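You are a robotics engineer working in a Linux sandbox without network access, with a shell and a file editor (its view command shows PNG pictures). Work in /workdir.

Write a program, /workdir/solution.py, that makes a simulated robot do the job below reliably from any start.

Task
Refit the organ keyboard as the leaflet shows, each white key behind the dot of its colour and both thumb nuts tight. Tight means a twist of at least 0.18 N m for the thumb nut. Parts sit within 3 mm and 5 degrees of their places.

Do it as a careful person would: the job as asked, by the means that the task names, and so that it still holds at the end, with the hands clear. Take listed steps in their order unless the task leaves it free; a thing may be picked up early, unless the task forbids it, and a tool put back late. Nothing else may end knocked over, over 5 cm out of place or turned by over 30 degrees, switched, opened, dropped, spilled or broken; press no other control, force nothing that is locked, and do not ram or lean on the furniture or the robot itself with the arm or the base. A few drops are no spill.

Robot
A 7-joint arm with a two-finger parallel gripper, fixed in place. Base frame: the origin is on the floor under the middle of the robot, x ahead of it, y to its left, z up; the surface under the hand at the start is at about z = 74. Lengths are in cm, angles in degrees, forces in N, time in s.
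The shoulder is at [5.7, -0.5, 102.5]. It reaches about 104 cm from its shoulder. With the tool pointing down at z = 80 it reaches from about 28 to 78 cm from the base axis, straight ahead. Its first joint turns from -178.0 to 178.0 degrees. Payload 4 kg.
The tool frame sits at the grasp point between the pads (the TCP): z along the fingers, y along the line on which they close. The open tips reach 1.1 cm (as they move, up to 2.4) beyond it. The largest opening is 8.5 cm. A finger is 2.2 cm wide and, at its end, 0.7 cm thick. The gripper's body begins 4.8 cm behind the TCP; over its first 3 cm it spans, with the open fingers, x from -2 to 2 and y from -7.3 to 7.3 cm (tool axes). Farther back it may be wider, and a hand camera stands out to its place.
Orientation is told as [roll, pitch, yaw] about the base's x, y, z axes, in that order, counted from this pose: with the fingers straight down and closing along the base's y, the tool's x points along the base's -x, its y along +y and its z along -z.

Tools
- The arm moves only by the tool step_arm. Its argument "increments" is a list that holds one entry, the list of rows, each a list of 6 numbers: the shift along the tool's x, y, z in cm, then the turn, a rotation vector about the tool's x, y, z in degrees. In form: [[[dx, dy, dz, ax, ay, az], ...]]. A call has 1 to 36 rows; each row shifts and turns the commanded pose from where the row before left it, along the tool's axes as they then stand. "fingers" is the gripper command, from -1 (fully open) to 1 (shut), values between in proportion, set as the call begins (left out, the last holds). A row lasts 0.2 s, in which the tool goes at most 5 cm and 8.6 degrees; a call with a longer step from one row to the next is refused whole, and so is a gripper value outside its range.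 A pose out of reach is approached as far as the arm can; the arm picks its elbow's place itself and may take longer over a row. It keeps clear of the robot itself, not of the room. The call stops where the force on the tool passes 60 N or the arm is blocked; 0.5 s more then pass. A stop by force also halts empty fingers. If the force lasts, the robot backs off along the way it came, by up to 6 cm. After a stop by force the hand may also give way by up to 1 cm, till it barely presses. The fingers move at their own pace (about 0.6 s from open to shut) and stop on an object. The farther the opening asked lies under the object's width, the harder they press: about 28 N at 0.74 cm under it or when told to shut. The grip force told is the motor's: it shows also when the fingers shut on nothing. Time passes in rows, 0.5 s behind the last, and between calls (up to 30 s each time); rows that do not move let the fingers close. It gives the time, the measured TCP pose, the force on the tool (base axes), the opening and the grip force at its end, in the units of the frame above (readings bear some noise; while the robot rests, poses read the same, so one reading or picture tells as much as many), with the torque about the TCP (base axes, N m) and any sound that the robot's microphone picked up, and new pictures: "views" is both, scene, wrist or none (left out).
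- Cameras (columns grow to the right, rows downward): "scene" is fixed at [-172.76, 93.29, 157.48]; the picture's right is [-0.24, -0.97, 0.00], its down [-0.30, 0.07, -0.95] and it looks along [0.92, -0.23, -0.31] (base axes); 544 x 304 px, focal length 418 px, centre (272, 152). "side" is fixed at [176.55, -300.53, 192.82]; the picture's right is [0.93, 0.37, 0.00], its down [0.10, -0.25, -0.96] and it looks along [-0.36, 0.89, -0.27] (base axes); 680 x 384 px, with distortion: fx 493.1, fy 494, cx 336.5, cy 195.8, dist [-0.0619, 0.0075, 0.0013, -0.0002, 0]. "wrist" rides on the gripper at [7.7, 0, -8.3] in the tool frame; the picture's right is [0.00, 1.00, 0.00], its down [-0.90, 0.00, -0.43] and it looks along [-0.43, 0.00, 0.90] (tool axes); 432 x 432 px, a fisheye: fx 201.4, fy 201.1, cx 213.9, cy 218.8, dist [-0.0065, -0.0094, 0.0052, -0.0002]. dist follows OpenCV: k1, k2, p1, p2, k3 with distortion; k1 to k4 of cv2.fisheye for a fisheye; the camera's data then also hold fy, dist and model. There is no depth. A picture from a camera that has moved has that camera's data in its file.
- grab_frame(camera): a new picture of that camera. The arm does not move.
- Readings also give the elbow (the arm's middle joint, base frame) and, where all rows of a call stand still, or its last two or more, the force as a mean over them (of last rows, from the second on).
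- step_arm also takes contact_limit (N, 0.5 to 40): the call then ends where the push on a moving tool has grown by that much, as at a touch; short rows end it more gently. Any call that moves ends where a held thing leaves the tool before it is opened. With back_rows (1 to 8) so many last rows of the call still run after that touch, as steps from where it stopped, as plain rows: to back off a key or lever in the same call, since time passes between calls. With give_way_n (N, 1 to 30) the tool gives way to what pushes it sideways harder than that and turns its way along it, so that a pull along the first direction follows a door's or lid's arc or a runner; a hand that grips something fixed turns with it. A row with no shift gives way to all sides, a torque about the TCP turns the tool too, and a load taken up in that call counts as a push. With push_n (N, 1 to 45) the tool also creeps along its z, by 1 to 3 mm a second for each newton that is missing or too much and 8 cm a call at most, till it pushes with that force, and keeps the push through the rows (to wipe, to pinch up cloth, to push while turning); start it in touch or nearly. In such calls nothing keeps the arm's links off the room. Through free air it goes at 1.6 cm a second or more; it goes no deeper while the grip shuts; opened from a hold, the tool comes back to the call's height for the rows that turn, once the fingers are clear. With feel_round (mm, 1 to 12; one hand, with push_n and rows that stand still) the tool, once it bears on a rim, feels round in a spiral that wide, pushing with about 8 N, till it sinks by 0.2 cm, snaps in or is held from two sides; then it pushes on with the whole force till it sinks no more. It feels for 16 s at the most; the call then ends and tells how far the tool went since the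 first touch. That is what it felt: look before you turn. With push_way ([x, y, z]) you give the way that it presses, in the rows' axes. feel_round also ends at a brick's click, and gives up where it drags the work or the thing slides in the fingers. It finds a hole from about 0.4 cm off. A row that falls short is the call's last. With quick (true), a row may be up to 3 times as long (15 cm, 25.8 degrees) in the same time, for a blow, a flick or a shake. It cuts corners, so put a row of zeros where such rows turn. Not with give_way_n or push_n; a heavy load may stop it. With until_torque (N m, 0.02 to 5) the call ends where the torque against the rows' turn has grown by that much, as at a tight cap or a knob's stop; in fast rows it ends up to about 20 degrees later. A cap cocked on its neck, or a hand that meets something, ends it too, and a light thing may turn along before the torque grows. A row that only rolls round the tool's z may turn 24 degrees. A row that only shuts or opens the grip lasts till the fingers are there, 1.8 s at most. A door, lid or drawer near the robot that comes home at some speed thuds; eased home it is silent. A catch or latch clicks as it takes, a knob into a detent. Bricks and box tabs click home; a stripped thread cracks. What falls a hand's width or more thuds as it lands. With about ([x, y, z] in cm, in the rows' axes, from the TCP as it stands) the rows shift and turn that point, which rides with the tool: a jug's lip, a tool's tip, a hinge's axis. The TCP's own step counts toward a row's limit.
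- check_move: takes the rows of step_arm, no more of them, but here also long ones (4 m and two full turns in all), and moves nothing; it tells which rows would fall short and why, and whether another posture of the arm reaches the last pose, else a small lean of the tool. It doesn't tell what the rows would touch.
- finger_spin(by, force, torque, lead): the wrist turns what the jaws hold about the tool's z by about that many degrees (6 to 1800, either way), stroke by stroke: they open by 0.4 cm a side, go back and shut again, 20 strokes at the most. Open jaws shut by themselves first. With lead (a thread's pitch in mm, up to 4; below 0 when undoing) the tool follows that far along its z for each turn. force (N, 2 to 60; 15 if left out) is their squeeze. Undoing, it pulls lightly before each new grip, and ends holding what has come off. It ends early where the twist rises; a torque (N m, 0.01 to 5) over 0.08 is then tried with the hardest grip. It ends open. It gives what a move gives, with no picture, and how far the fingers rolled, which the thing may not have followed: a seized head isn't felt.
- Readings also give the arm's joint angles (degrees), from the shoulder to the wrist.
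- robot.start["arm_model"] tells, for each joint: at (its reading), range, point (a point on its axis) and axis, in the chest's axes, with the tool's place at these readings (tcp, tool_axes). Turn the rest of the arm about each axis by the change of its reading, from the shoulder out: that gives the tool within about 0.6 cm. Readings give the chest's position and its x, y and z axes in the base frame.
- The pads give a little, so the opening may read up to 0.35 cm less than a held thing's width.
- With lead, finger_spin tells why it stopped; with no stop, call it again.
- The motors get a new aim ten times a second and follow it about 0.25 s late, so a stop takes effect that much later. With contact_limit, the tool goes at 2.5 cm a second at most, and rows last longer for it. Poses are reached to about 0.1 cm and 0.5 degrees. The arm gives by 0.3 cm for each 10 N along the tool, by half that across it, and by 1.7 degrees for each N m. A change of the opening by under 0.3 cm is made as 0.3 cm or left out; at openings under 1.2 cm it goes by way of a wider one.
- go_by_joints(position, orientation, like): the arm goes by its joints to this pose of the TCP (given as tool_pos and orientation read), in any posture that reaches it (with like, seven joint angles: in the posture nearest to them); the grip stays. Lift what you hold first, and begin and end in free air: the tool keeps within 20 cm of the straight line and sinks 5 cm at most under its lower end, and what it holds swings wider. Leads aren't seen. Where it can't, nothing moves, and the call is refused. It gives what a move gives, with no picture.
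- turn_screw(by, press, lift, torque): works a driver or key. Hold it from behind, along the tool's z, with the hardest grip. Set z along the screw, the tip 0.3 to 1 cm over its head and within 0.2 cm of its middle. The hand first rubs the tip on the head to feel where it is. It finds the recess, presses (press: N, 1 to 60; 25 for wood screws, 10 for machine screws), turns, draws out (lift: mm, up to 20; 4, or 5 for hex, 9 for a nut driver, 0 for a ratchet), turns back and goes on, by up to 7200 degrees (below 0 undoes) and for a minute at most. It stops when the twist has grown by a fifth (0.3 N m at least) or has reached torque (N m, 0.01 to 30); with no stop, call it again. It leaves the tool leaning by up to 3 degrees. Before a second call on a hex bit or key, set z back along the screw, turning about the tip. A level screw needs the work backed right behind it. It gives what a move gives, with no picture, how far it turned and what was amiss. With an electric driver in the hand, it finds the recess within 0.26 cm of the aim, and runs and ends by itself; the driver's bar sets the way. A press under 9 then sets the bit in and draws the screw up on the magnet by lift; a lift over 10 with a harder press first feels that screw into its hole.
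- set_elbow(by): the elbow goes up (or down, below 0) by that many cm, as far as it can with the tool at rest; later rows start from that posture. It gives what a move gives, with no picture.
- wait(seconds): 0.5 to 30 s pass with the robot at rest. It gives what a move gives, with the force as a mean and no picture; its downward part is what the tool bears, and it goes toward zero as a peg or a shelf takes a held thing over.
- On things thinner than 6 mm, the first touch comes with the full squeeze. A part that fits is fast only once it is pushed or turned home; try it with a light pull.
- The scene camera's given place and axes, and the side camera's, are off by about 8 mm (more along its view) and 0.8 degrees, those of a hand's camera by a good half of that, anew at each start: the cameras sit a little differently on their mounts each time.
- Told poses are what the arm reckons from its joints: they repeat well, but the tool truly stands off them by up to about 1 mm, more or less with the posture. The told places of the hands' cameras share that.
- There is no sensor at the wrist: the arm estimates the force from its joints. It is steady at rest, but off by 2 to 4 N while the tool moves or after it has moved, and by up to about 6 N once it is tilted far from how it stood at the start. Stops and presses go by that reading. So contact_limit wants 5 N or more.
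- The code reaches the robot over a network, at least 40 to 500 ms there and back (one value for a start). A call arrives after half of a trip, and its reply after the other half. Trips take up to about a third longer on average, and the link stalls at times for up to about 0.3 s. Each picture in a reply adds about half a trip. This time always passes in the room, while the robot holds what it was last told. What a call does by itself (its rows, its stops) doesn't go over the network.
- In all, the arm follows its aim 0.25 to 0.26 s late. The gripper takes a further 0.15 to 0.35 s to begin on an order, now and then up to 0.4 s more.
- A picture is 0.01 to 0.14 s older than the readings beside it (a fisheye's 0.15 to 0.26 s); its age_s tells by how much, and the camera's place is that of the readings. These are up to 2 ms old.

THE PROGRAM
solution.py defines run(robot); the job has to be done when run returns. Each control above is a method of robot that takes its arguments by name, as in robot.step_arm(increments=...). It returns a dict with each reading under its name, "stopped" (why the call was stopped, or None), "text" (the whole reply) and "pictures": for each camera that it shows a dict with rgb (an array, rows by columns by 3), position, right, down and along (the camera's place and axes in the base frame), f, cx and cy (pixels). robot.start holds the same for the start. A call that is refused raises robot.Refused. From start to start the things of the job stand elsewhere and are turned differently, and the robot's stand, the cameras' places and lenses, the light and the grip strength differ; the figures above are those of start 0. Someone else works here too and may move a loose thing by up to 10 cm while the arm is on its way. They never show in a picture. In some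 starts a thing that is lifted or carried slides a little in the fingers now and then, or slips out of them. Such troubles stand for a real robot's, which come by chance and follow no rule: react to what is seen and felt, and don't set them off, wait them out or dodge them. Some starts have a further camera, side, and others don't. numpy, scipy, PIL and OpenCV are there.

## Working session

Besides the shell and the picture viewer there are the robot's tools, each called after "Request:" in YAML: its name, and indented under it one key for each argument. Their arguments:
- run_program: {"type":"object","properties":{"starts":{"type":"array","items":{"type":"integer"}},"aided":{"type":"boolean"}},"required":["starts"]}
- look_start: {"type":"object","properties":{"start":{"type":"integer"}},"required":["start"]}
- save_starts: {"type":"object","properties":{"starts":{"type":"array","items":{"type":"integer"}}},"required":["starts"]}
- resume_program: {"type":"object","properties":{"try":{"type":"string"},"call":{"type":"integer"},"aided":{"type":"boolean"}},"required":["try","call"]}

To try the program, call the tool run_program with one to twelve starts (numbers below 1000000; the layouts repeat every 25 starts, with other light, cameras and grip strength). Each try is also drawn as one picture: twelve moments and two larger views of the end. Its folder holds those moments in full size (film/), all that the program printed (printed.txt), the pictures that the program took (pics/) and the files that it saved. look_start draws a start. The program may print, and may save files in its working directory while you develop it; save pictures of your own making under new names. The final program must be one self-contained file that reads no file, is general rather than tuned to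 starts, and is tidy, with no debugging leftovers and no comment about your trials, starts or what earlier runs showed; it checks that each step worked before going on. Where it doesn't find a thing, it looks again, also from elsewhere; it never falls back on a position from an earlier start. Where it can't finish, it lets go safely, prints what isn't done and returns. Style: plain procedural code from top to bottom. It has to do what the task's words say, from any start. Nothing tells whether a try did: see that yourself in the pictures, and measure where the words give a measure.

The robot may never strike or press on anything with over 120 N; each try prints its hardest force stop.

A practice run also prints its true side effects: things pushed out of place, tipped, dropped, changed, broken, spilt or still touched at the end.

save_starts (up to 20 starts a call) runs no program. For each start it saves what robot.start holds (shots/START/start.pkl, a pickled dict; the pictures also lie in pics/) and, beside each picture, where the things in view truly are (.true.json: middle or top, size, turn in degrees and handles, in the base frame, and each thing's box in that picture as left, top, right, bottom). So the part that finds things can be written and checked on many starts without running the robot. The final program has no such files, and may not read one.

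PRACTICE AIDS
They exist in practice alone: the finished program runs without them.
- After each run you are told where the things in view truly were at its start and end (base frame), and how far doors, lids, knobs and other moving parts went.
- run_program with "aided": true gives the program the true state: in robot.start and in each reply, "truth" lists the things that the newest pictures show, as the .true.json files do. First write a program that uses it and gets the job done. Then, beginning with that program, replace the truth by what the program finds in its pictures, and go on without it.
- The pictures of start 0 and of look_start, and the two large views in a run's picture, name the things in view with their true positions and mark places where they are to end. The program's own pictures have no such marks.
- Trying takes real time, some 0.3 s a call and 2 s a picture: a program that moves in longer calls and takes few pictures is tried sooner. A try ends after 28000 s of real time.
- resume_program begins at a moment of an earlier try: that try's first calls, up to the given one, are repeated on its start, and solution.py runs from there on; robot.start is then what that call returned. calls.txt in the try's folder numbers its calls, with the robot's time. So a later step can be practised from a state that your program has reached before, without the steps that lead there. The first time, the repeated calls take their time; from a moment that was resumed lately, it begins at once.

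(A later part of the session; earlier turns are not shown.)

View /tmp/a.png

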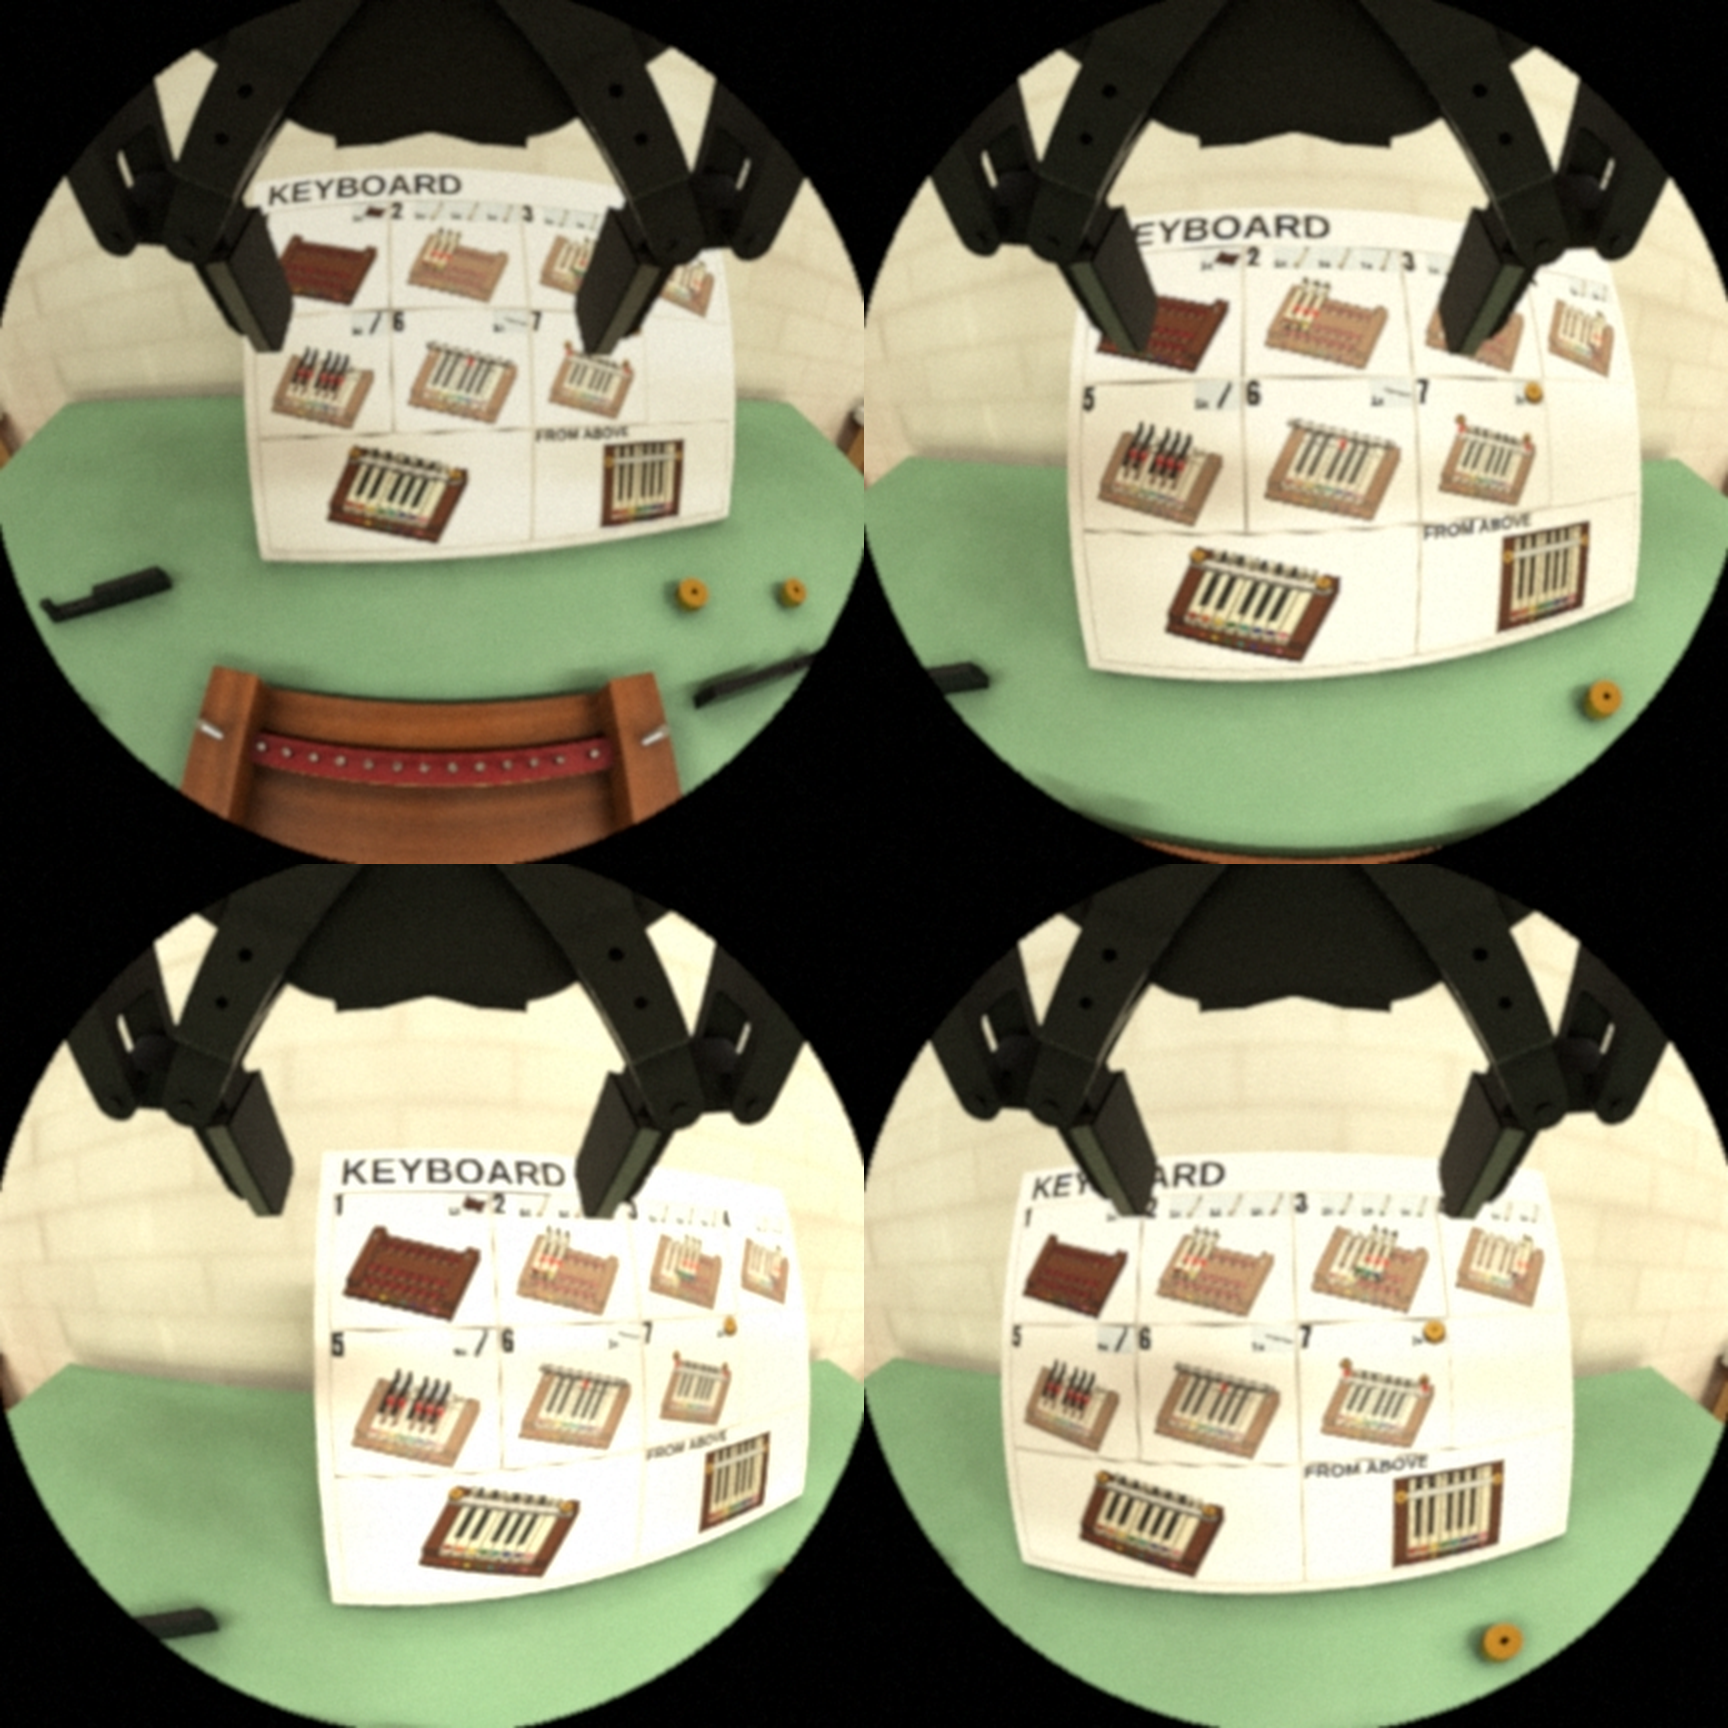

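View /tmp/b.png

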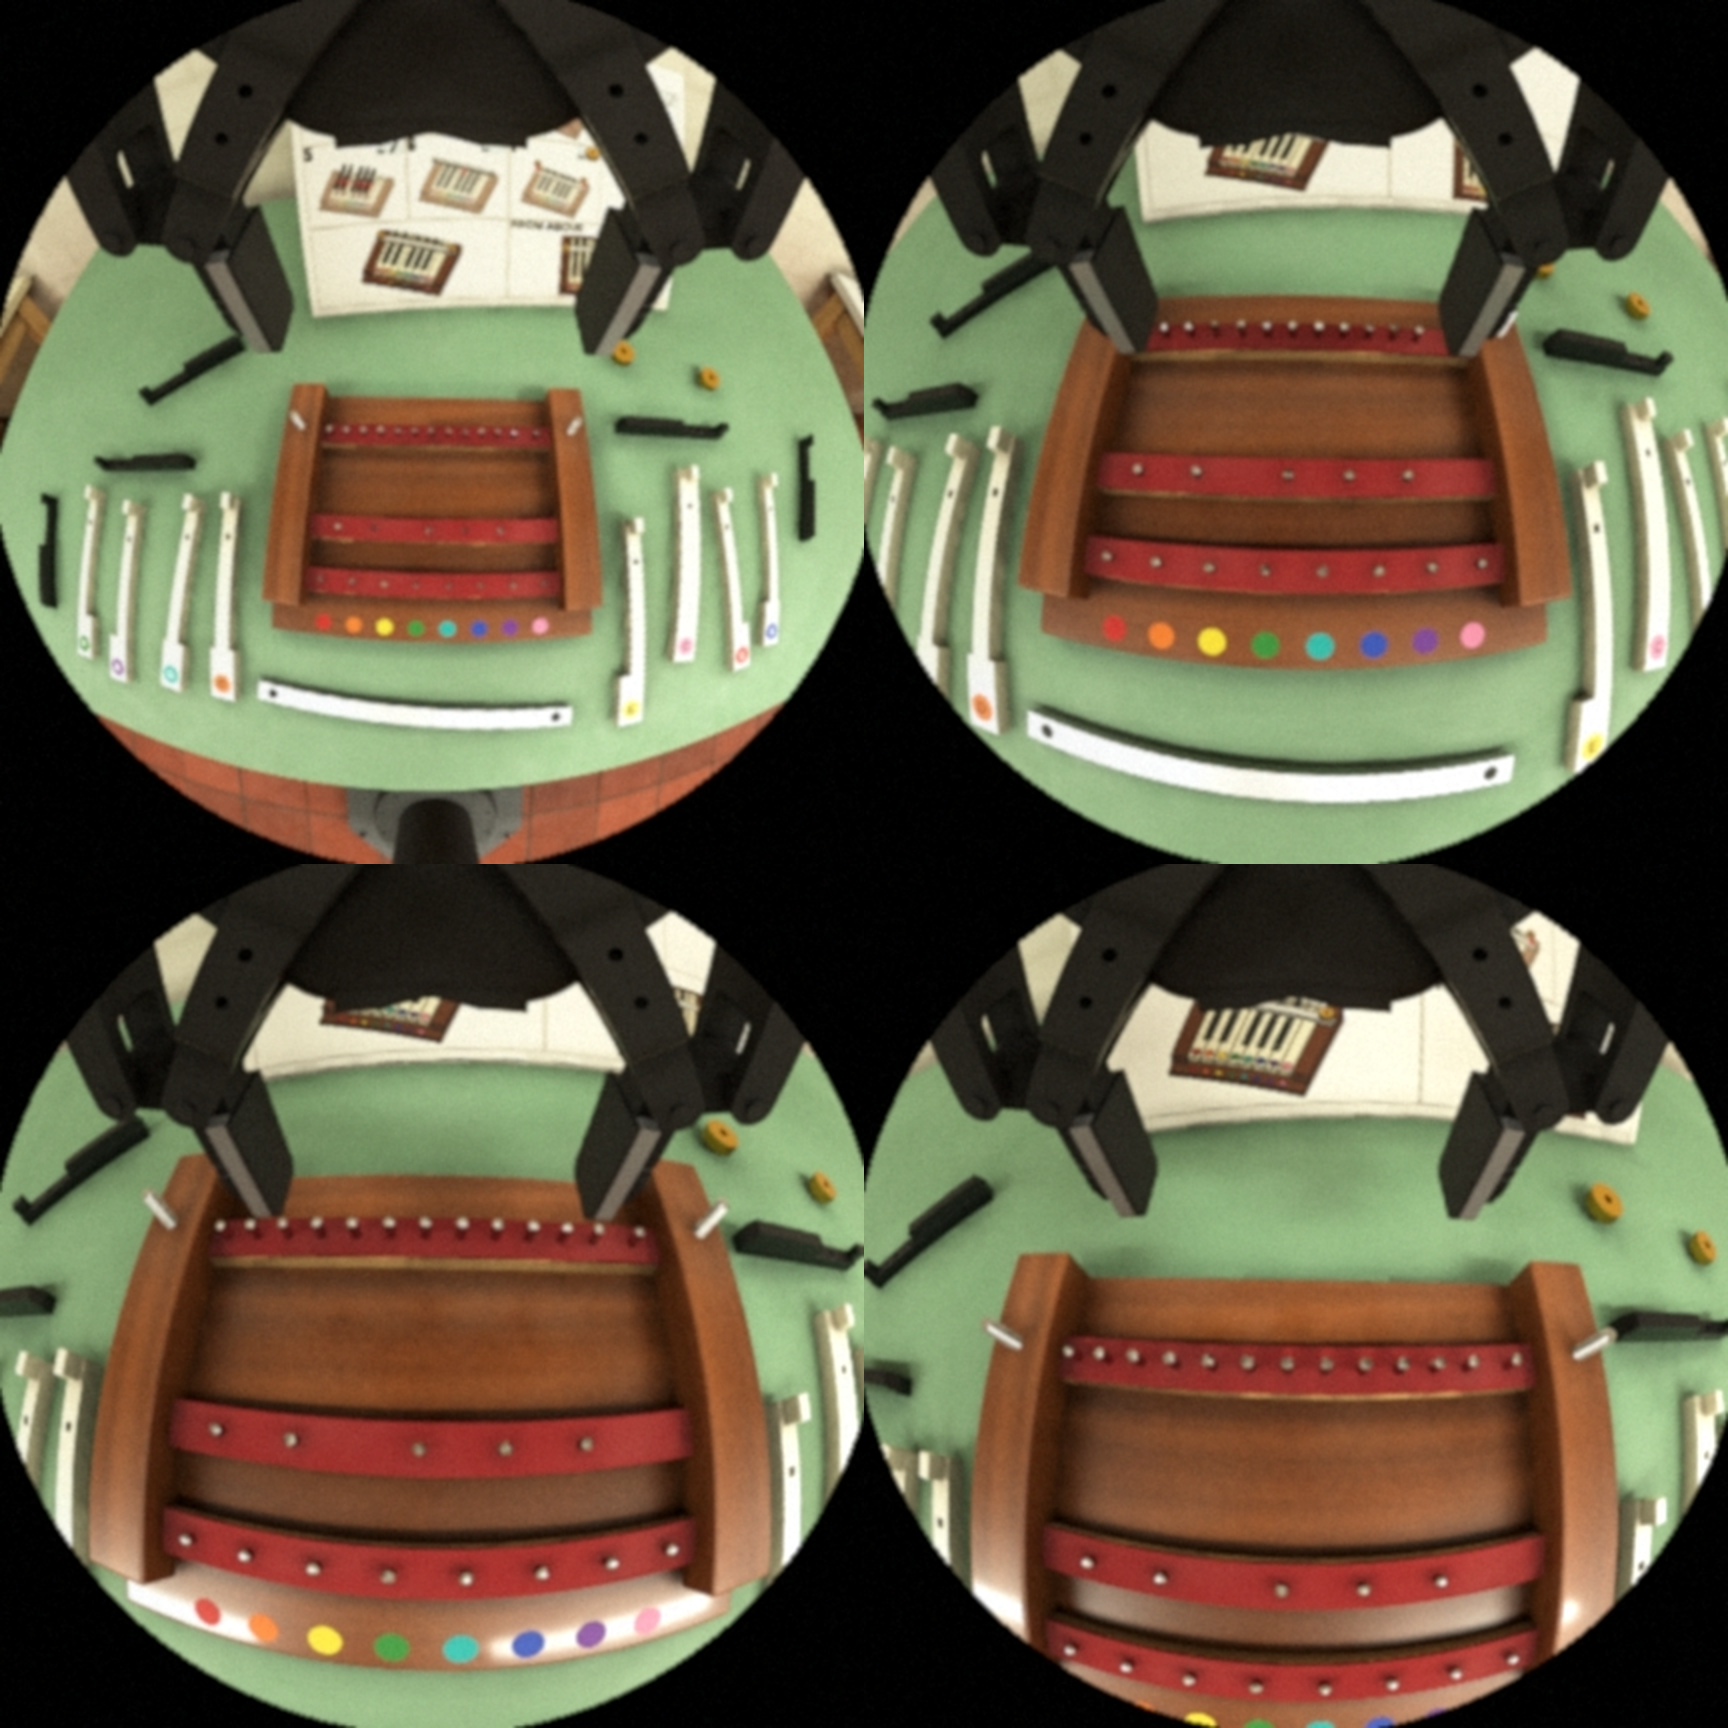

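```bash
cd /workdir; mkdir -p dev
cat > dev/xbase.py <<'E'
import numpy as np, pickle, json
from scipy.spatial.transform import Rotation as Rot
R0=np.diag([-1.,1,-1])
def rot_of(o): return Rot.from_euler('xyz',o,degrees=True).as_matrix()@R0
st={};shots=[]
def init(robot):
    st['robot']=robot
    st['p']=np.array(robot.start['tool_pos'],float);st['R']=rot_of(robot.start['orientation'])
    st['T']=robot.start.get('truth')
def go(p,R,views='wrist',step=3,tag='',still=2,**k):
    p=np.array(p,float)
    rv=Rot.from_matrix(st['R'].T@R).as_rotvec()
    n=int(max(1,np.ceil(np.linalg.norm(p-st['p'])/step),np.ceil(np.degrees(np.linalg.norm(rv))/8)))
    rows=[];Rc=st['R'];d=(p-st['p'])/n
    for i in range(n):
        rows.append(list(Rc.T@d)+list(np.degrees(rv/n)));Rc=Rc@Rot.from_rotvec(rv/n).as_matrix()
    rows+=[[0]*6]*still
    while rows:
        part,rows=rows[:36],rows[36:]
        r=st['robot'].step_arm(increments=[[[float(x) for x in r] for r in part]],views=views if not rows else 'none',**k)
    print(len(shots),tag,'cmd',p.round(2),'got',r['tool_pos'],r['orientation'],'F',r['ft_force'],'w',r['grip_width'],r['grasp_force'],r['joint angles'],r['stopped'], [l for l in r['text'].split('\n') if l.split(':')[0] not in r and 'joints allow' not in l])
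    st['p']=p;st['R']=R
    if r['stopped'] or np.linalg.norm(np.array(r['tool_pos'])-p)>0.6:
        st['p']=np.array(r['tool_pos']);st['R']=rot_of(r['orientation'])
    r['tag']=tag
    if views!='none': shots.append(r)
    if r.get('truth'): st['last']=r['truth']
    return r
def frame(t):
    c=np.array(t['centre']);a=np.radians(t['yaw'])
    ex=np.array([np.cos(a),np.sin(a),0]);ey=np.array([-np.sin(a),np.cos(a),0]);ez=np.array([0,0,1.])
    return (lambda x,y,z:c*[1,1,0]+x*ex+y*ey+(74+z)*ez),t['yaw']+90
def thing(name,i=0): return [t for t in st['T'] if t['name']==name][i]
def save(): pickle.dump(shots,open('shots.pkl','wb'))
E
python3 - <<'E'
import json,glob,pickle,numpy as np,cv2
for s in list(range(27))+[50]:
    d=pickle.load(open(f'shots/{s}/start.pkl','rb'))
    T={}
    for f in glob.glob(f'shots/{s}/pics/*.true.json'):
        for t in json.load(open(f))['things']: T[(t['name'],tuple(t['centre']))]=t
    bed=[t for t in T.values() if t['name']=='key bed'][0]
    w=d['pictures']['wrist'];g=cv2.cvtColor(w['rgb'],cv2.COLOR_RGB2GRAY).astype(float)
    gx=cv2.Sobel(g,cv2.CV_64F,1,0)[250:380,60:380]
    r=[(round(float(np.hypot(*t['centre'][:2])))) for t in T.values()]
    print(s,bed['centre'],bed['yaw'],'r',round(float(np.hypot(*bed['centre'][:2]))),'az',round(np.degrees(np.arctan2(bed['centre'][1],bed['centre'][0]))),'sharp',round(np.percentile(abs(gx),99.5)),'f',w['f'],w['cx'],w['cy'],'n',len(T),'rmin/max',min(r),max(r),'side' in d['pictures'],d['joint angles'])
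E
```

```text
0 [46.0, 45.9, 77.0] -46.0 r 65 az 45 sharp 357 f 201.4 213.9 218.8 n 16 rmin/max 49 84 True [-29.3, 28.3, -60.8, 77.1, 24.5, 88.3, 150.9]
1 [43.5, 43.9, 77.0] -52.0 r 62 az 45 sharp 563 f 201.4 213.9 218.8 n 16 rmin/max 43 73 True [56.0, 18.0, -0.8, 92.6, 0.3, 69.4, 123.2]
2 [53.7, 10.7, 77.0] -99.0 r 55 az 11 sharp 709 f 201.4 213.9 218.8 n 16 rmin/max 38 74 True [46.0, 19.8, 0.3, 78.0, -0.1, 82.1, 134.3]
3 [37.4, 43.5, 77.0] -47.0 r 57 az 49 sharp 562 f 201.4 213.9 218.8 n 16 rmin/max 36 76 True [89.9, 22.6, -0.4, 87.0, 0.2, 70.3, 89.6]
4 [40.6, 39.5, 77.0] -49.0 r 57 az 44 sharp 597 f 201.4 213.9 218.8 n 16 rmin/max 39 73 True [63.8, 20.0, -6.2, 92.1, 2.4, 67.9, 109.5]
5 [46.4, 33.2, 77.0] -144.0 r 57 az 36 sharp 443 f 201.4 213.9 218.8 n 16 rmin/max 38 76 True [-46.6, 47.9, -94.5, 81.6, 48.5, 98.9, 139.8]
6 [45.4, 37.5, 77.0] -45.0 r 59 az 40 sharp 480 f 201.4 213.9 218.8 n 16 rmin/max 43 76 True [-28.0, 37.2, -66.3, 78.5, 33.8, 85.6, 143.7]
7 [37.4, 34.9, 77.0] -46.0 r 51 az 43 sharp 557 f 201.4 213.9 218.8 n 16 rmin/max 36 72 True [81.0, 21.5, -2.3, 81.6, 0.9, 76.9, 96.6]
8 [35.7, 43.1, 77.0] -43.0 r 56 az 50 sharp 458 f 201.4 213.9 218.8 n 16 rmin/max 35 73 True [79.2, 16.5, -1.9, 92.5, 0.6, 71.0, 98.9]
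9 [51.3, -4.7, 77.0] -86.0 r 52 az -5 sharp 648 f 201.4 213.9 218.8 n 16 rmin/max 33 67 True [32.2, 21.6, -9.1, 73.3, 3.3, 85.4, 139.1]
10 [44.1, 42.9, 77.0] -40.0 r 62 az 44 sharp 644 f 201.4 213.9 218.8 n 16 rmin/max 41 77 True [56.3, 15.5, -1.1, 80.8, 0.3, 83.7, 122.7]
11 [58.8, -0.9, 77.0] -84.0 r 59 az -1 sharp 551 f 201.4 213.9 218.8 n 16 rmin/max 41 77 True [29.1, 25.4, -12.3, 85.7, 5.6, 69.5, 137.9]
12 [49.1, 37.9, 77.0] 36.0 r 62 az 38 sharp 529 f 201.4 213.9 218.8 n 16 rmin/max 39 79 True [62.4, 18.9, -0.3, 92.3, 0.1, 68.9, 117.3]
13 [43.5, 36.5, 77.0] -33.0 r 57 az 40 sharp 395 f 201.4 213.9 218.8 n 16 rmin/max 38 78 True [70.1, 5.5, -0.4, 92.1, 0.0, 82.5, 109.5]
14 [40.7, 40.3, 77.0] -45.0 r 57 az 45 sharp 647 f 201.4 213.9 218.8 n 16 rmin/max 39 79 True [28.8, 26.4, -11.0, 73.3, 4.9, 80.6, 140.5]
15 [46.8, -5.0, 77.0] -87.0 r 47 az -6 sharp 582 f 201.4 213.9 218.8 n 16 rmin/max 31 68 True [-45.1, 16.8, 0.9, 92.7, -0.4, 70.5, -133.9]
16 [53.5, -0.9, 77.0] -3.0 r 54 az -1 sharp 676 f 201.4 213.9 218.8 n 16 rmin/max 33 69 True [-33.7, 23.8, 11.1, 80.7, -4.6, 76.0, -135.1]
17 [50.9, 9.0, 77.0] -91.0 r 52 az 10 sharp 416 f 201.4 213.9 218.8 n 16 rmin/max 35 74 True [-10.5, 13.7, 30.6, 83.2, -7.0, 84.9, -139.1]
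18 [47.5, 38.8, 77.0] -43.0 r 61 az 39 sharp 547 f 201.4 213.9 218.8 n 16 rmin/max 39 86 True [73.2, 19.2, 0.0, 87.7, 0.0, 73.1, 106.8]
19 [43.7, 46.7, 77.0] 52.0 r 64 az 47 sharp 608 f 201.4 213.9 218.8 n 16 rmin/max 41 79 True [55.7, 17.1, -1.0, 90.0, 0.3, 72.9, 123.2]
20 [50.5, 5.3, 77.0] -100.0 r 51 az 6 sharp 726 f 201.4 213.9 218.8 n 16 rmin/max 31 75 True [-0.3, 16.7, -34.7, 88.2, 9.6, 78.1, 144.8]
21 [53.0, 3.8, 77.0] -85.0 r 53 az 4 sharp 514 f 201.4 213.9 218.8 n 16 rmin/max 37 76 True [6.8, 29.1, 41.2, 81.0, -19.0, 77.0, -145.1]
22 [54.6, 0.0, 77.0] -77.0 r 55 az 0 sharp 591 f 201.4 213.9 218.8 n 16 rmin/max 36 71 True [-31.5, 24.4, -68.1, 82.8, 22.5, 87.8, 144.4]
23 [41.8, 34.6, 77.0] -139.0 r 54 az 40 sharp 505 f 201.4 213.9 218.8 n 16 rmin/max 38 70 True [68.3, 16.3, 4.3, 79.8, -1.3, 84.0, 116.0]
24 [48.3, 41.2, 77.0] -35.0 r 63 az 40 sharp 622 f 201.4 213.9 218.8 n 16 rmin/max 54 82 True [124.4, -44.6, 79.0, 90.4, 44.1, 97.4, 137.4]
25 [46.0, 45.9, 77.0] -46.0 r 65 az 45 sharp 508 f 201.4 213.9 218.8 n 16 rmin/max 49 84 True [36.8, 19.0, -8.2, 90.0, 2.8, 71.1, 134.5]
26 [43.5, 43.9, 77.0] -52.0 r 62 az 45 sharp 699 f 201.4 213.9 218.8 n 16 rmin/max 43 73 True [77.7, 20.2, -3.4, 86.9, 1.4, 72.8, 98.7]
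50 [46.0, 45.9, 77.0] -46.0 r 65 az 45 sharp 677 f 201.4 213.9 218.8 n 16 rmin/max 49 84 True [49.1, 21.6, -6.2, 89.0, 2.5, 69.5, 124.2]
```

```bash
cd /workdir; cat > dev/x1.py <<'E'
def run(robot):
    init(robot)
    print(json.dumps(st['T']))
    B,yaw=frame(thing('key bed'))
    def camat(c,R,**k):
        return go(np.array(c)-R@np.array([7.7,0,-8.3]),R,**k)
    go(B(0,0,22),rot_of([0,0,yaw]),fingers=-1,tag='over')
    for (x,y) in [(-7,-2),(0,-2),(7,-2),(7,5),(0,5),(-7,5),(-7,12),(0,12),(7,12)]:
        go(B(x,y,8.5),rot_of([0,0,yaw]),tag='bed')
    go(B(0,0,12),rot_of([0,0,yaw]),tag='bed')
    for dy in (-45,-90,-135,-180):
        go(B(0,0,12),rot_of([0,0,yaw+dy]),tag='bedrot')
    go(B(0,0,12),rot_of([0,0,yaw-90]),views='none')
    go(B(0,0,14),rot_of([0,0,yaw]),views='none')
    # low views from the front
    for (x,y,z,pt) in [(0,-6,7,-25),(-6,-4,7,-35),(6,-4,7,-35),(0,3,7,-35),(-9,6,8,-35),(9,6,8,-35)]:
        go(B(x,y,z),rot_of([0,pt,yaw]),tag='low')
    go(B(0,0,14),rot_of([0,0,yaw]),views='none')
    for name in ['red','orange','yellow','green','teal','blue','purple','pink']:
        K,ky=frame(thing(name+' dot key'))
        go(K(0,0,14),rot_of([0,0,ky]),views='none')
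        go(K(0,1,6.5),rot_of([0,0,ky]),tag=name)
        go(K(0,8,6.5),rot_of([0,0,ky]),tag=name)
        if name in('orange','yellow'):
            go(K(0,0,7),rot_of([0,0,ky]),views='none')
            go(K(0,0,7),rot_of([0,0,ky-90]),tag=name+'side')
            go(K(0,-5,6),rot_of([0,-25,ky-90]),tag=name+'side')
            go(K(0,5,6),rot_of([0,-25,ky-90]),tag=name+'side')
            go(K(0,0,14),rot_of([0,0,ky-90]),views='none')
        go(K(0,0,14),rot_of([0,0,ky]),views='none')
    save()
E
cat dev/xbase.py dev/x1.py > solution.py
```

```text
(no output)
```

Request:
run_program:
  starts: [20]
  aided: true

```text
start 20: the program ran to its end; ended at 163 s after 66 calls; force stops 0; side effects: none; picture: runs/005_start20/film.png
truly, at the start (base frame, cm): key bed middle [50.5, 5.3, 77.0], turned -100.0 degrees; red dot key middle [40.2, -25.8, 75.2], turned -95.0 degrees; orange dot key middle [41.9, 23.8, 75.2], turned -85.0 degrees; yellow dot key middle [37.7, -12.4, 75.2], turned -91.0 degrees; green dot key middle [41.2, 39.0, 75.2], turned -86.0 degrees; teal dot key middle [40.7, 29.3, 75.2], turned -89.0 degrees; blue dot key middle [44.1, -30.6, 75.2], turned -88.0 degrees; purple dot key middle [40.0, 34.3, 75.2], turned -89.0 degrees; pink dot key middle [37.2, -17.3, 75.2], turned -91.0 degrees; black key middle [54.8, 31.5, 75.2], turned 4.0 degrees; black key middle [69.0, 28.8, 75.2], turned 5.0 degrees; black key middle [51.6, -39.1, 75.2], turned -62.0 degrees; black key middle [54.3, 45.3, 75.2], turned -91.0 degrees; black key middle [55.1, -17.1, 75.2], turned -175.0 degrees; key rail middle [30.8, 5.6, 74.5], turned -81.0 degrees; thumb nut middle [50.6, -18.4, 74.7], turned 64.0 degrees
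truly, at the end (base frame, cm): key bed middle [50.5, 5.3, 77.0], turned -100.0 degrees; red dot key middle [40.2, -25.8, 75.2], turned -95.0 degrees; orange dot key middle [41.9, 23.8, 75.2], turned -85.0 degrees; yellow dot key middle [37.7, -12.4, 75.2], turned -91.0 degrees; green dot key middle [41.2, 39.0, 75.2], turned -86.0 degrees; teal dot key middle [40.7, 29.3, 75.2], turned -89.0 degrees; blue dot key middle [44.1, -30.6, 75.2], turned -88.0 degrees; purple dot key middle [40.0, 34.3, 75.2], turned -89.0 degrees; pink dot key middle [37.2, -17.3, 75.2], turned -91.0 degrees; black key middle [54.8, 31.5, 75.2], turned 4.0 degrees; black key middle [69.0, 28.8, 75.2], turned 5.0 degrees; black key middle [51.6, -39.1, 75.2], turned -62.0 degrees; black key middle [54.3, 45.3, 75.2], turned -91.0 degrees; black key middle [55.1, -17.1, 75.2], turned -175.0 degrees; key rail middle [30.8, 5.6, 74.5], turned -81.0 degrees; thumb nut middle [50.6, -18.4, 74.7], turned 64.0 degrees
.76, 29.34, 87.92] [-0.1, 0.0, 1.0] F [0.2, -0.8, -0.1] w 8.53 0.0 [7.8, 41.7, -52.7, 97.7, 37.7, 60.2, 107.6] None []
35 teal cmd [41.7  29.32 80.5 ] got [41.69, 29.34, 80.44] [-0.1, 0.0, 1.0] F [0.7, -0.6, 0.1] w 8.53 0.1 [10.8, 48.5, -46.8, 100.6, 44.4, 51.4, 103.6] None []
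36 teal cmd [48.7  29.44 80.5 ] got [48.74, 29.47, 80.43] [-0.1, 0.0, 1.0] F [-0.7, -0.9, -1.4] w 8.53 0.1 [8.9, 53.5, -46.5, 88.4, 43.8, 57.7, 112.8] None []
37  cmd [40.7 29.3 88. ] got [40.74, 29.36, 87.98] [-0.1, 0.0, 1.0] F [-0.3, -1.2, -0.5] w 8.53 0.0 [8.1, 41.4, -52.3, 97.8, 37.3, 60.0, 107.9] None []
37  cmd [ 44.1 -30.6  88. ] got [44.02, -30.64, 88.09] [0.0, 0.0, 1.6] F [0.3, -2.0, 0.7] w 8.53 0.0 [-76.0, 57.7, -75.2, 90.6, 56.9, 77.2, 175.2] None []
37 blue cmd [ 45.1  -30.57  80.5 ] got [44.96, -30.55, 80.6] [0.0, 0.0, 2.1] F [0.8, -0.8, -1.2] w 8.53 0.1 [-73.4, 63.5, -69.2, 93.3, 62.9, 69.9, 172.0] None []
38 blue cmd [ 52.1  -30.32  80.5 ] got [51.97, -30.36, 80.58] [0.0, 0.1, 2.1] F [0.8, -2.2, -0.3] w 8.53 0.2 [-64.1, 66.9, -68.2, 80.7, 62.6, 74.2, 173.9] None []
39  cmd [ 44.1 -30.6  88. ] got [43.97, -30.57, 88.12] [0.0, 0.0, 2.1] F [-0.1, -1.5, -0.3] w 8.53 0.0 [-76.1, 57.6, -75.3, 90.7, 57.0, 77.2, 175.5] None []
39  cmd [40.  34.3 88. ] got [40.13, 34.26, 87.96] [-0.2, 0.3, 1.0] F [0.2, -0.8, -0.3] w 8.53 0.1 [10.7, 50.0, -62.9, 91.4, 46.8, 68.9, 97.5] None []
39 purple cmd [41.   34.32 80.5 ] got [41.03, 34.22, 80.52] [-0.2, 0.3, 1.0] F [-0.3, -0.5, -1.2] w 8.53 0.2 [12.2, 56.5, -58.1, 94.3, 53.5, 61.4, 94.1] None []
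40 purple cmd [48.   34.44 80.5 ] got [48.06, 34.3, 80.47] [-0.2, 0.3, 1.0] F [-0.2, -0.1, 0.4] w 8.53 0.0 [11.0, 60.5, -57.2, 82.4, 52.8, 66.5, 104.6] None []
41  cmd [40.  34.3 88. ] got [40.11, 34.26, 88.03] [-0.2, 0.3, 1.0] F [-0.4, -0.9, -0.1] w 8.53 0.1 [10.6, 50.1, -63.3, 91.4, 47.0, 69.1, 97.3] None []
41  cmd [ 37.2 -17.3  88. ] got [37.06, -17.39, 88.11] [-0.2, 0.2, -1.2] F [-0.2, -0.4, -0.6] w 8.53 0.1 [-78.3, 48.2, -81.0, 115.7, 53.4, 67.0, 152.5] None []
41 pink cmd [ 38.2  -17.32  80.5 ] got [38.07, -17.4, 80.61] [-0.3, 0.2, -1.2] F [0.5, -0.9, -0.2] w 8.53 0.0 [-72.0, 55.2, -71.3, 119.0, 64.6, 59.8, 144.8] None []
42 pink cmd [ 45.2  -17.44  80.5 ] got [45.0, -17.56, 80.59] [-0.3, 0.2, -1.2] F [-0.4, -0.7, -0.4] w 8.53 0.0 [-63.7, 58.3, -68.9, 107.1, 62.7, 63.7, 148.0] None []
43  cmd [ 37.2 -17.3  88. ] got [37.05, -17.37, 88.15] [-0.3, 0.2, -1.2] F [0.3, -0.5, -0.3] w 8.53 0.1 [-78.3, 48.3, -81.3, 115.8, 53.5, 67.2, 152.3] None []
```

```bash
cd /workdir; cat > dev/mont.py <<'E'
import sys,pickle
from PIL import Image,ImageDraw
def mont(run,idx,out='/tmp/a.png',sc=2,cols=2,crop=None):
    S=pickle.load(open(f'{run}/shots.pkl','rb'))
    ims=[]
    for i in idx:
        im=Image.fromarray(S[i]['pictures']['wrist']['rgb']).rotate(180)
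        if crop: im=im.crop(crop)
        im=im.resize((int(im.width*sc),int(im.height*sc)),Image.BICUBIC)
        ImageDraw.Draw(im).text((5,5),f"{i} {S[i].get('tag','')}",fill=(255,255,0));ims.append(im)
    w,h=ims[0].size
    W=Image.new('RGB',(w*cols,h*((len(ims)+cols-1)//cols)))
    for k,im in enumerate(ims): W.paste(im,(w*(k%cols),h*(k//cols)))
    W.save(out)
if __name__=='__main__':
    mont(sys.argv[1],eval(sys.argv[2]),**eval('dict(%s)'%(sys.argv[3] if len(sys.argv)>3 else '')))
E
cut -c1-150 runs/005_start20/printed.txt | sed -n 2,40p | grep -v "^[0-9]*  cmd"; python3 dev/mont.py runs/005_start20 "[16,18,19,20]" "crop=(0,130,432,432)"; python3 dev/mont.py runs/005_start20 "[23,25,26,27]" "out='/tmp/b.png',crop=(0,130,432,432)"
```

```text
0 over cmd [50.5  5.3 96. ] got [50.44, 5.29, 96.01] [-0.2, -0.1, -10.0] F [1.0, -0.1, -0.5] w 8.53 0.0 [-12.0, 26.1, -27.6, 92.7, 13.3, 64.4, 151.0] 
1 bed cmd [49.75 12.54 82.5 ] got [49.77, 12.53, 82.56] [-0.2, -0.1, -10.0] F [-0.8, -0.8, 1.3] w 8.53 0.1 [0.4, 38.1, -23.6, 101.7, 20.9, 44.6, 135.4
2 bed cmd [48.53  5.65 82.5 ] got [48.52, 5.73, 82.52] [-0.2, -0.1, -10.0] F [0.8, -0.4, 0.7] w 8.53 0.0 [-8.4, 35.6, -23.3, 107.0, 20.7, 41.5, 143.3]
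3 bed cmd [47.31 -1.25 82.5 ] got [47.24, -1.21, 82.55] [-0.2, -0.1, -10.0] F [-0.1, 0.9, 0.1] w 8.53 0.0 [-18.8, 34.2, -24.4, 110.1, 21.5, 40.1, 151.
4 bed cmd [54.21 -2.46 82.5 ] got [54.19, -2.4, 82.55] [-0.2, -0.1, -10.0] F [0.3, -0.3, -0.4] w 8.53 0.1 [-18.4, 40.9, -24.6, 96.1, 21.9, 47.7, 154.2
5 bed cmd [55.42  4.43 82.5 ] got [55.41, 4.47, 82.49] [-0.2, -0.1, -10.0] F [-0.2, -0.4, -0.5] w 8.53 0.0 [-9.2, 42.0, -23.2, 93.3, 20.7, 49.0, 147.5
6 bed cmd [56.64 11.33 82.5 ] got [56.68, 11.34, 82.55] [-0.2, -0.1, -10.0] F [0.5, -1.3, -0.7] w 8.53 0.2 [-1.1, 44.3, -23.1, 88.1, 20.7, 51.8, 140.9
7 bed cmd [63.53 10.11 82.5 ] got [63.49, 10.12, 82.5] [-0.2, -0.1, -10.0] F [0.3, -0.4, -0.1] w 8.53 0.1 [-1.6, 51.4, -23.2, 72.5, 21.1, 60.2, 145.8]
8 bed cmd [62.32  3.22 82.5 ] got [62.26, 3.24, 82.56] [-0.2, -0.1, -10.0] F [-0.7, -0.5, 0.2] w 8.53 0.1 [-8.8, 49.0, -22.8, 77.7, 20.6, 57.3, 151.9]
9 bed cmd [61.1  -3.68 82.5 ] got [61.04, -3.68, 82.57] [-0.2, -0.1, -10.1] F [1.0, -0.5, -0.2] w 8.53 0.0 [-16.8, 47.8, -23.6, 80.7, 21.2, 55.9, 158.
10 bed cmd [50.5  5.3 86. ] got [50.42, 5.34, 86.02] [-0.2, -0.1, -10.0] F [-0.6, -1.7, 0.1] w 8.53 0.0 [-10.8, 34.2, -26.3, 101.3, 19.6, 49.0, 145.4]
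11 bedrot cmd [50.5  5.3 86. ] got [50.53, 5.32, 86.01] [-0.2, -0.1, -55.2] F [-0.5, -0.3, -0.1] w 8.53 0.0 [-2.2, 32.3, -13.2, 101.3, 9.7, 47.6, 109.
12 bedrot cmd [50.5  5.3 86. ] got [50.51, 5.36, 86.06] [0.0, 0.0, -99.9] F [0.3, -1.3, -0.1] w 8.53 0.1 [5.4, 31.3, -1.9, 101.7, 1.3, 47.0, 72.2] Non
13 bedrot cmd [50.5  5.3 86. ] got [50.51, 5.35, 86.05] [0.2, 0.0, -145.2] F [2.1, -1.7, -0.9] w 8.53 0.1 [14.9, 31.3, 11.8, 102.2, -8.1, 47.2, 35.6] 
14 bedrot cmd [50.5  5.3 86. ] got [50.51, 5.32, 86.03] [0.0, 0.2, 170.1] F [0.7, 0.4, -0.6] w 8.53 0.1 [22.5, 32.2, 23.2, 102.6, -16.2, 48.3, -1.6] N
15 low cmd [44.59  6.34 81.  ] got [44.57, 6.39, 81.03] [-0.1, -25.0, -9.9] F [2.0, -2.4, 0.0] w 8.53 0.2 [47.8, 32.1, 39.6, 139.4, 46.6, -12.0, 105.5
16 low cmd [47.6 11.9 81. ] got [47.65, 11.96, 81.1] [0.1, -35.0, -10.0] F [2.0, -2.7, -0.6] w 8.53 0.0 [68.3, 43.5, 52.1, 138.3, 30.2, -19.4, 105.3] 
17 low cmd [45.52  0.09 81.  ] got [46.47, 5.56, 81.14] [0.1, -35.0, -10.0] F [2.4, -3.3, 0.6] w 8.53 0.2 [54.9, 40.8, 49.1, 145.2, 24.6, -29.4, 122.7
18 low cmd [53.45  4.78 81.  ] got [53.47, 4.74, 80.94] [-0.1, -35.0, -10.0] F [1.7, -2.9, 0.6] w 8.53 0.2 [45.6, 41.4, 43.5, 133.4, 31.1, -22.3, 119.
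19 low cmd [57.97 13.12 82.  ] got [58.04, 13.11, 81.88] [-0.1, -35.0, -10.0] F [2.2, -3.3, 1.1] w 8.53 0.1 [50.4, 41.5, 36.3, 119.8, 29.3, -5.1, 112.
20 low cmd [54.85 -4.61 82.  ] got [54.82, -4.59, 81.97] [-0.1, -35.0, -10.0] F [1.5, -3.5, -0.1] w 8.53 0.2 [26.5, 38.6, 40.7, 132.4, 42.6, -27.1, 12
21 red cmd [ 41.2  -25.89  80.5 ] got [41.16, -25.89, 80.53] [-0.1, 0.1, -5.2] F [-1.0, -1.7, 1.4] w 8.53 0.1 [-72.0, 52.7, -59.3, 105.5, 55.3, 56.5, 
22 red cmd [ 48.17 -26.5   80.5 ] got [48.07, -26.51, 80.5] [-0.1, 0.1, -5.2] F [1.1, -1.2, -1.4] w 8.53 0.1 [-63.7, 56.9, -57.8, 93.1, 53.7, 61.7, 16
23 orange cmd [42.9  23.89 80.5 ] got [43.03, 23.91, 80.46] [-0.3, 0.0, 4.7] F [0.0, 0.6, 0.2] w 8.53 0.0 [0.5, 49.3, -52.4, 104.7, 49.6, 52.5, 108.1]
24 orange cmd [49.87 24.5  80.5 ] got [50.02, 24.49, 80.38] [-0.3, 0.0, 4.6] F [0.8, -1.4, -0.8] w 8.53 0.1 [-0.1, 55.1, -53.0, 91.7, 49.7, 59.6, 116.
25 orangeside cmd [41.9 23.8 81. ] got [42.06, 23.84, 80.96] [-0.3, 0.1, -85.0] F [0.9, -0.6, 0.8] w 8.53 0.0 [12.4, 39.7, -31.1, 106.5, 29.1, 42.1, 3
26 orangeside cmd [36.92 23.36 80.  ] got [37.0, 23.41, 80.0] [-0.1, -25.1, -85.2] F [0.2, -0.3, -1.2] w 8.53 0.0 [37.2, 45.1, -20.6, 100.3, 34.6, 62.
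27 orangeside cmd [46.88 24.24 80.  ] got [47.0, 24.24, 79.94] [-0.1, -25.1, -85.2] F [-0.2, -1.1, -1.4] w 8.53 0.1 [31.6, 51.8, -20.2, 83.7, 36.5, 69
28 yellow cmd [ 38.7  -12.42  80.5 ] got [38.62, -12.35, 80.48] [-0.2, 0.3, -1.2] F [0.4, 0.6, 0.0] w 8.53 0.1 [-58.9, 43.7, -56.5, 121.9, 54.5, 45.5,
```

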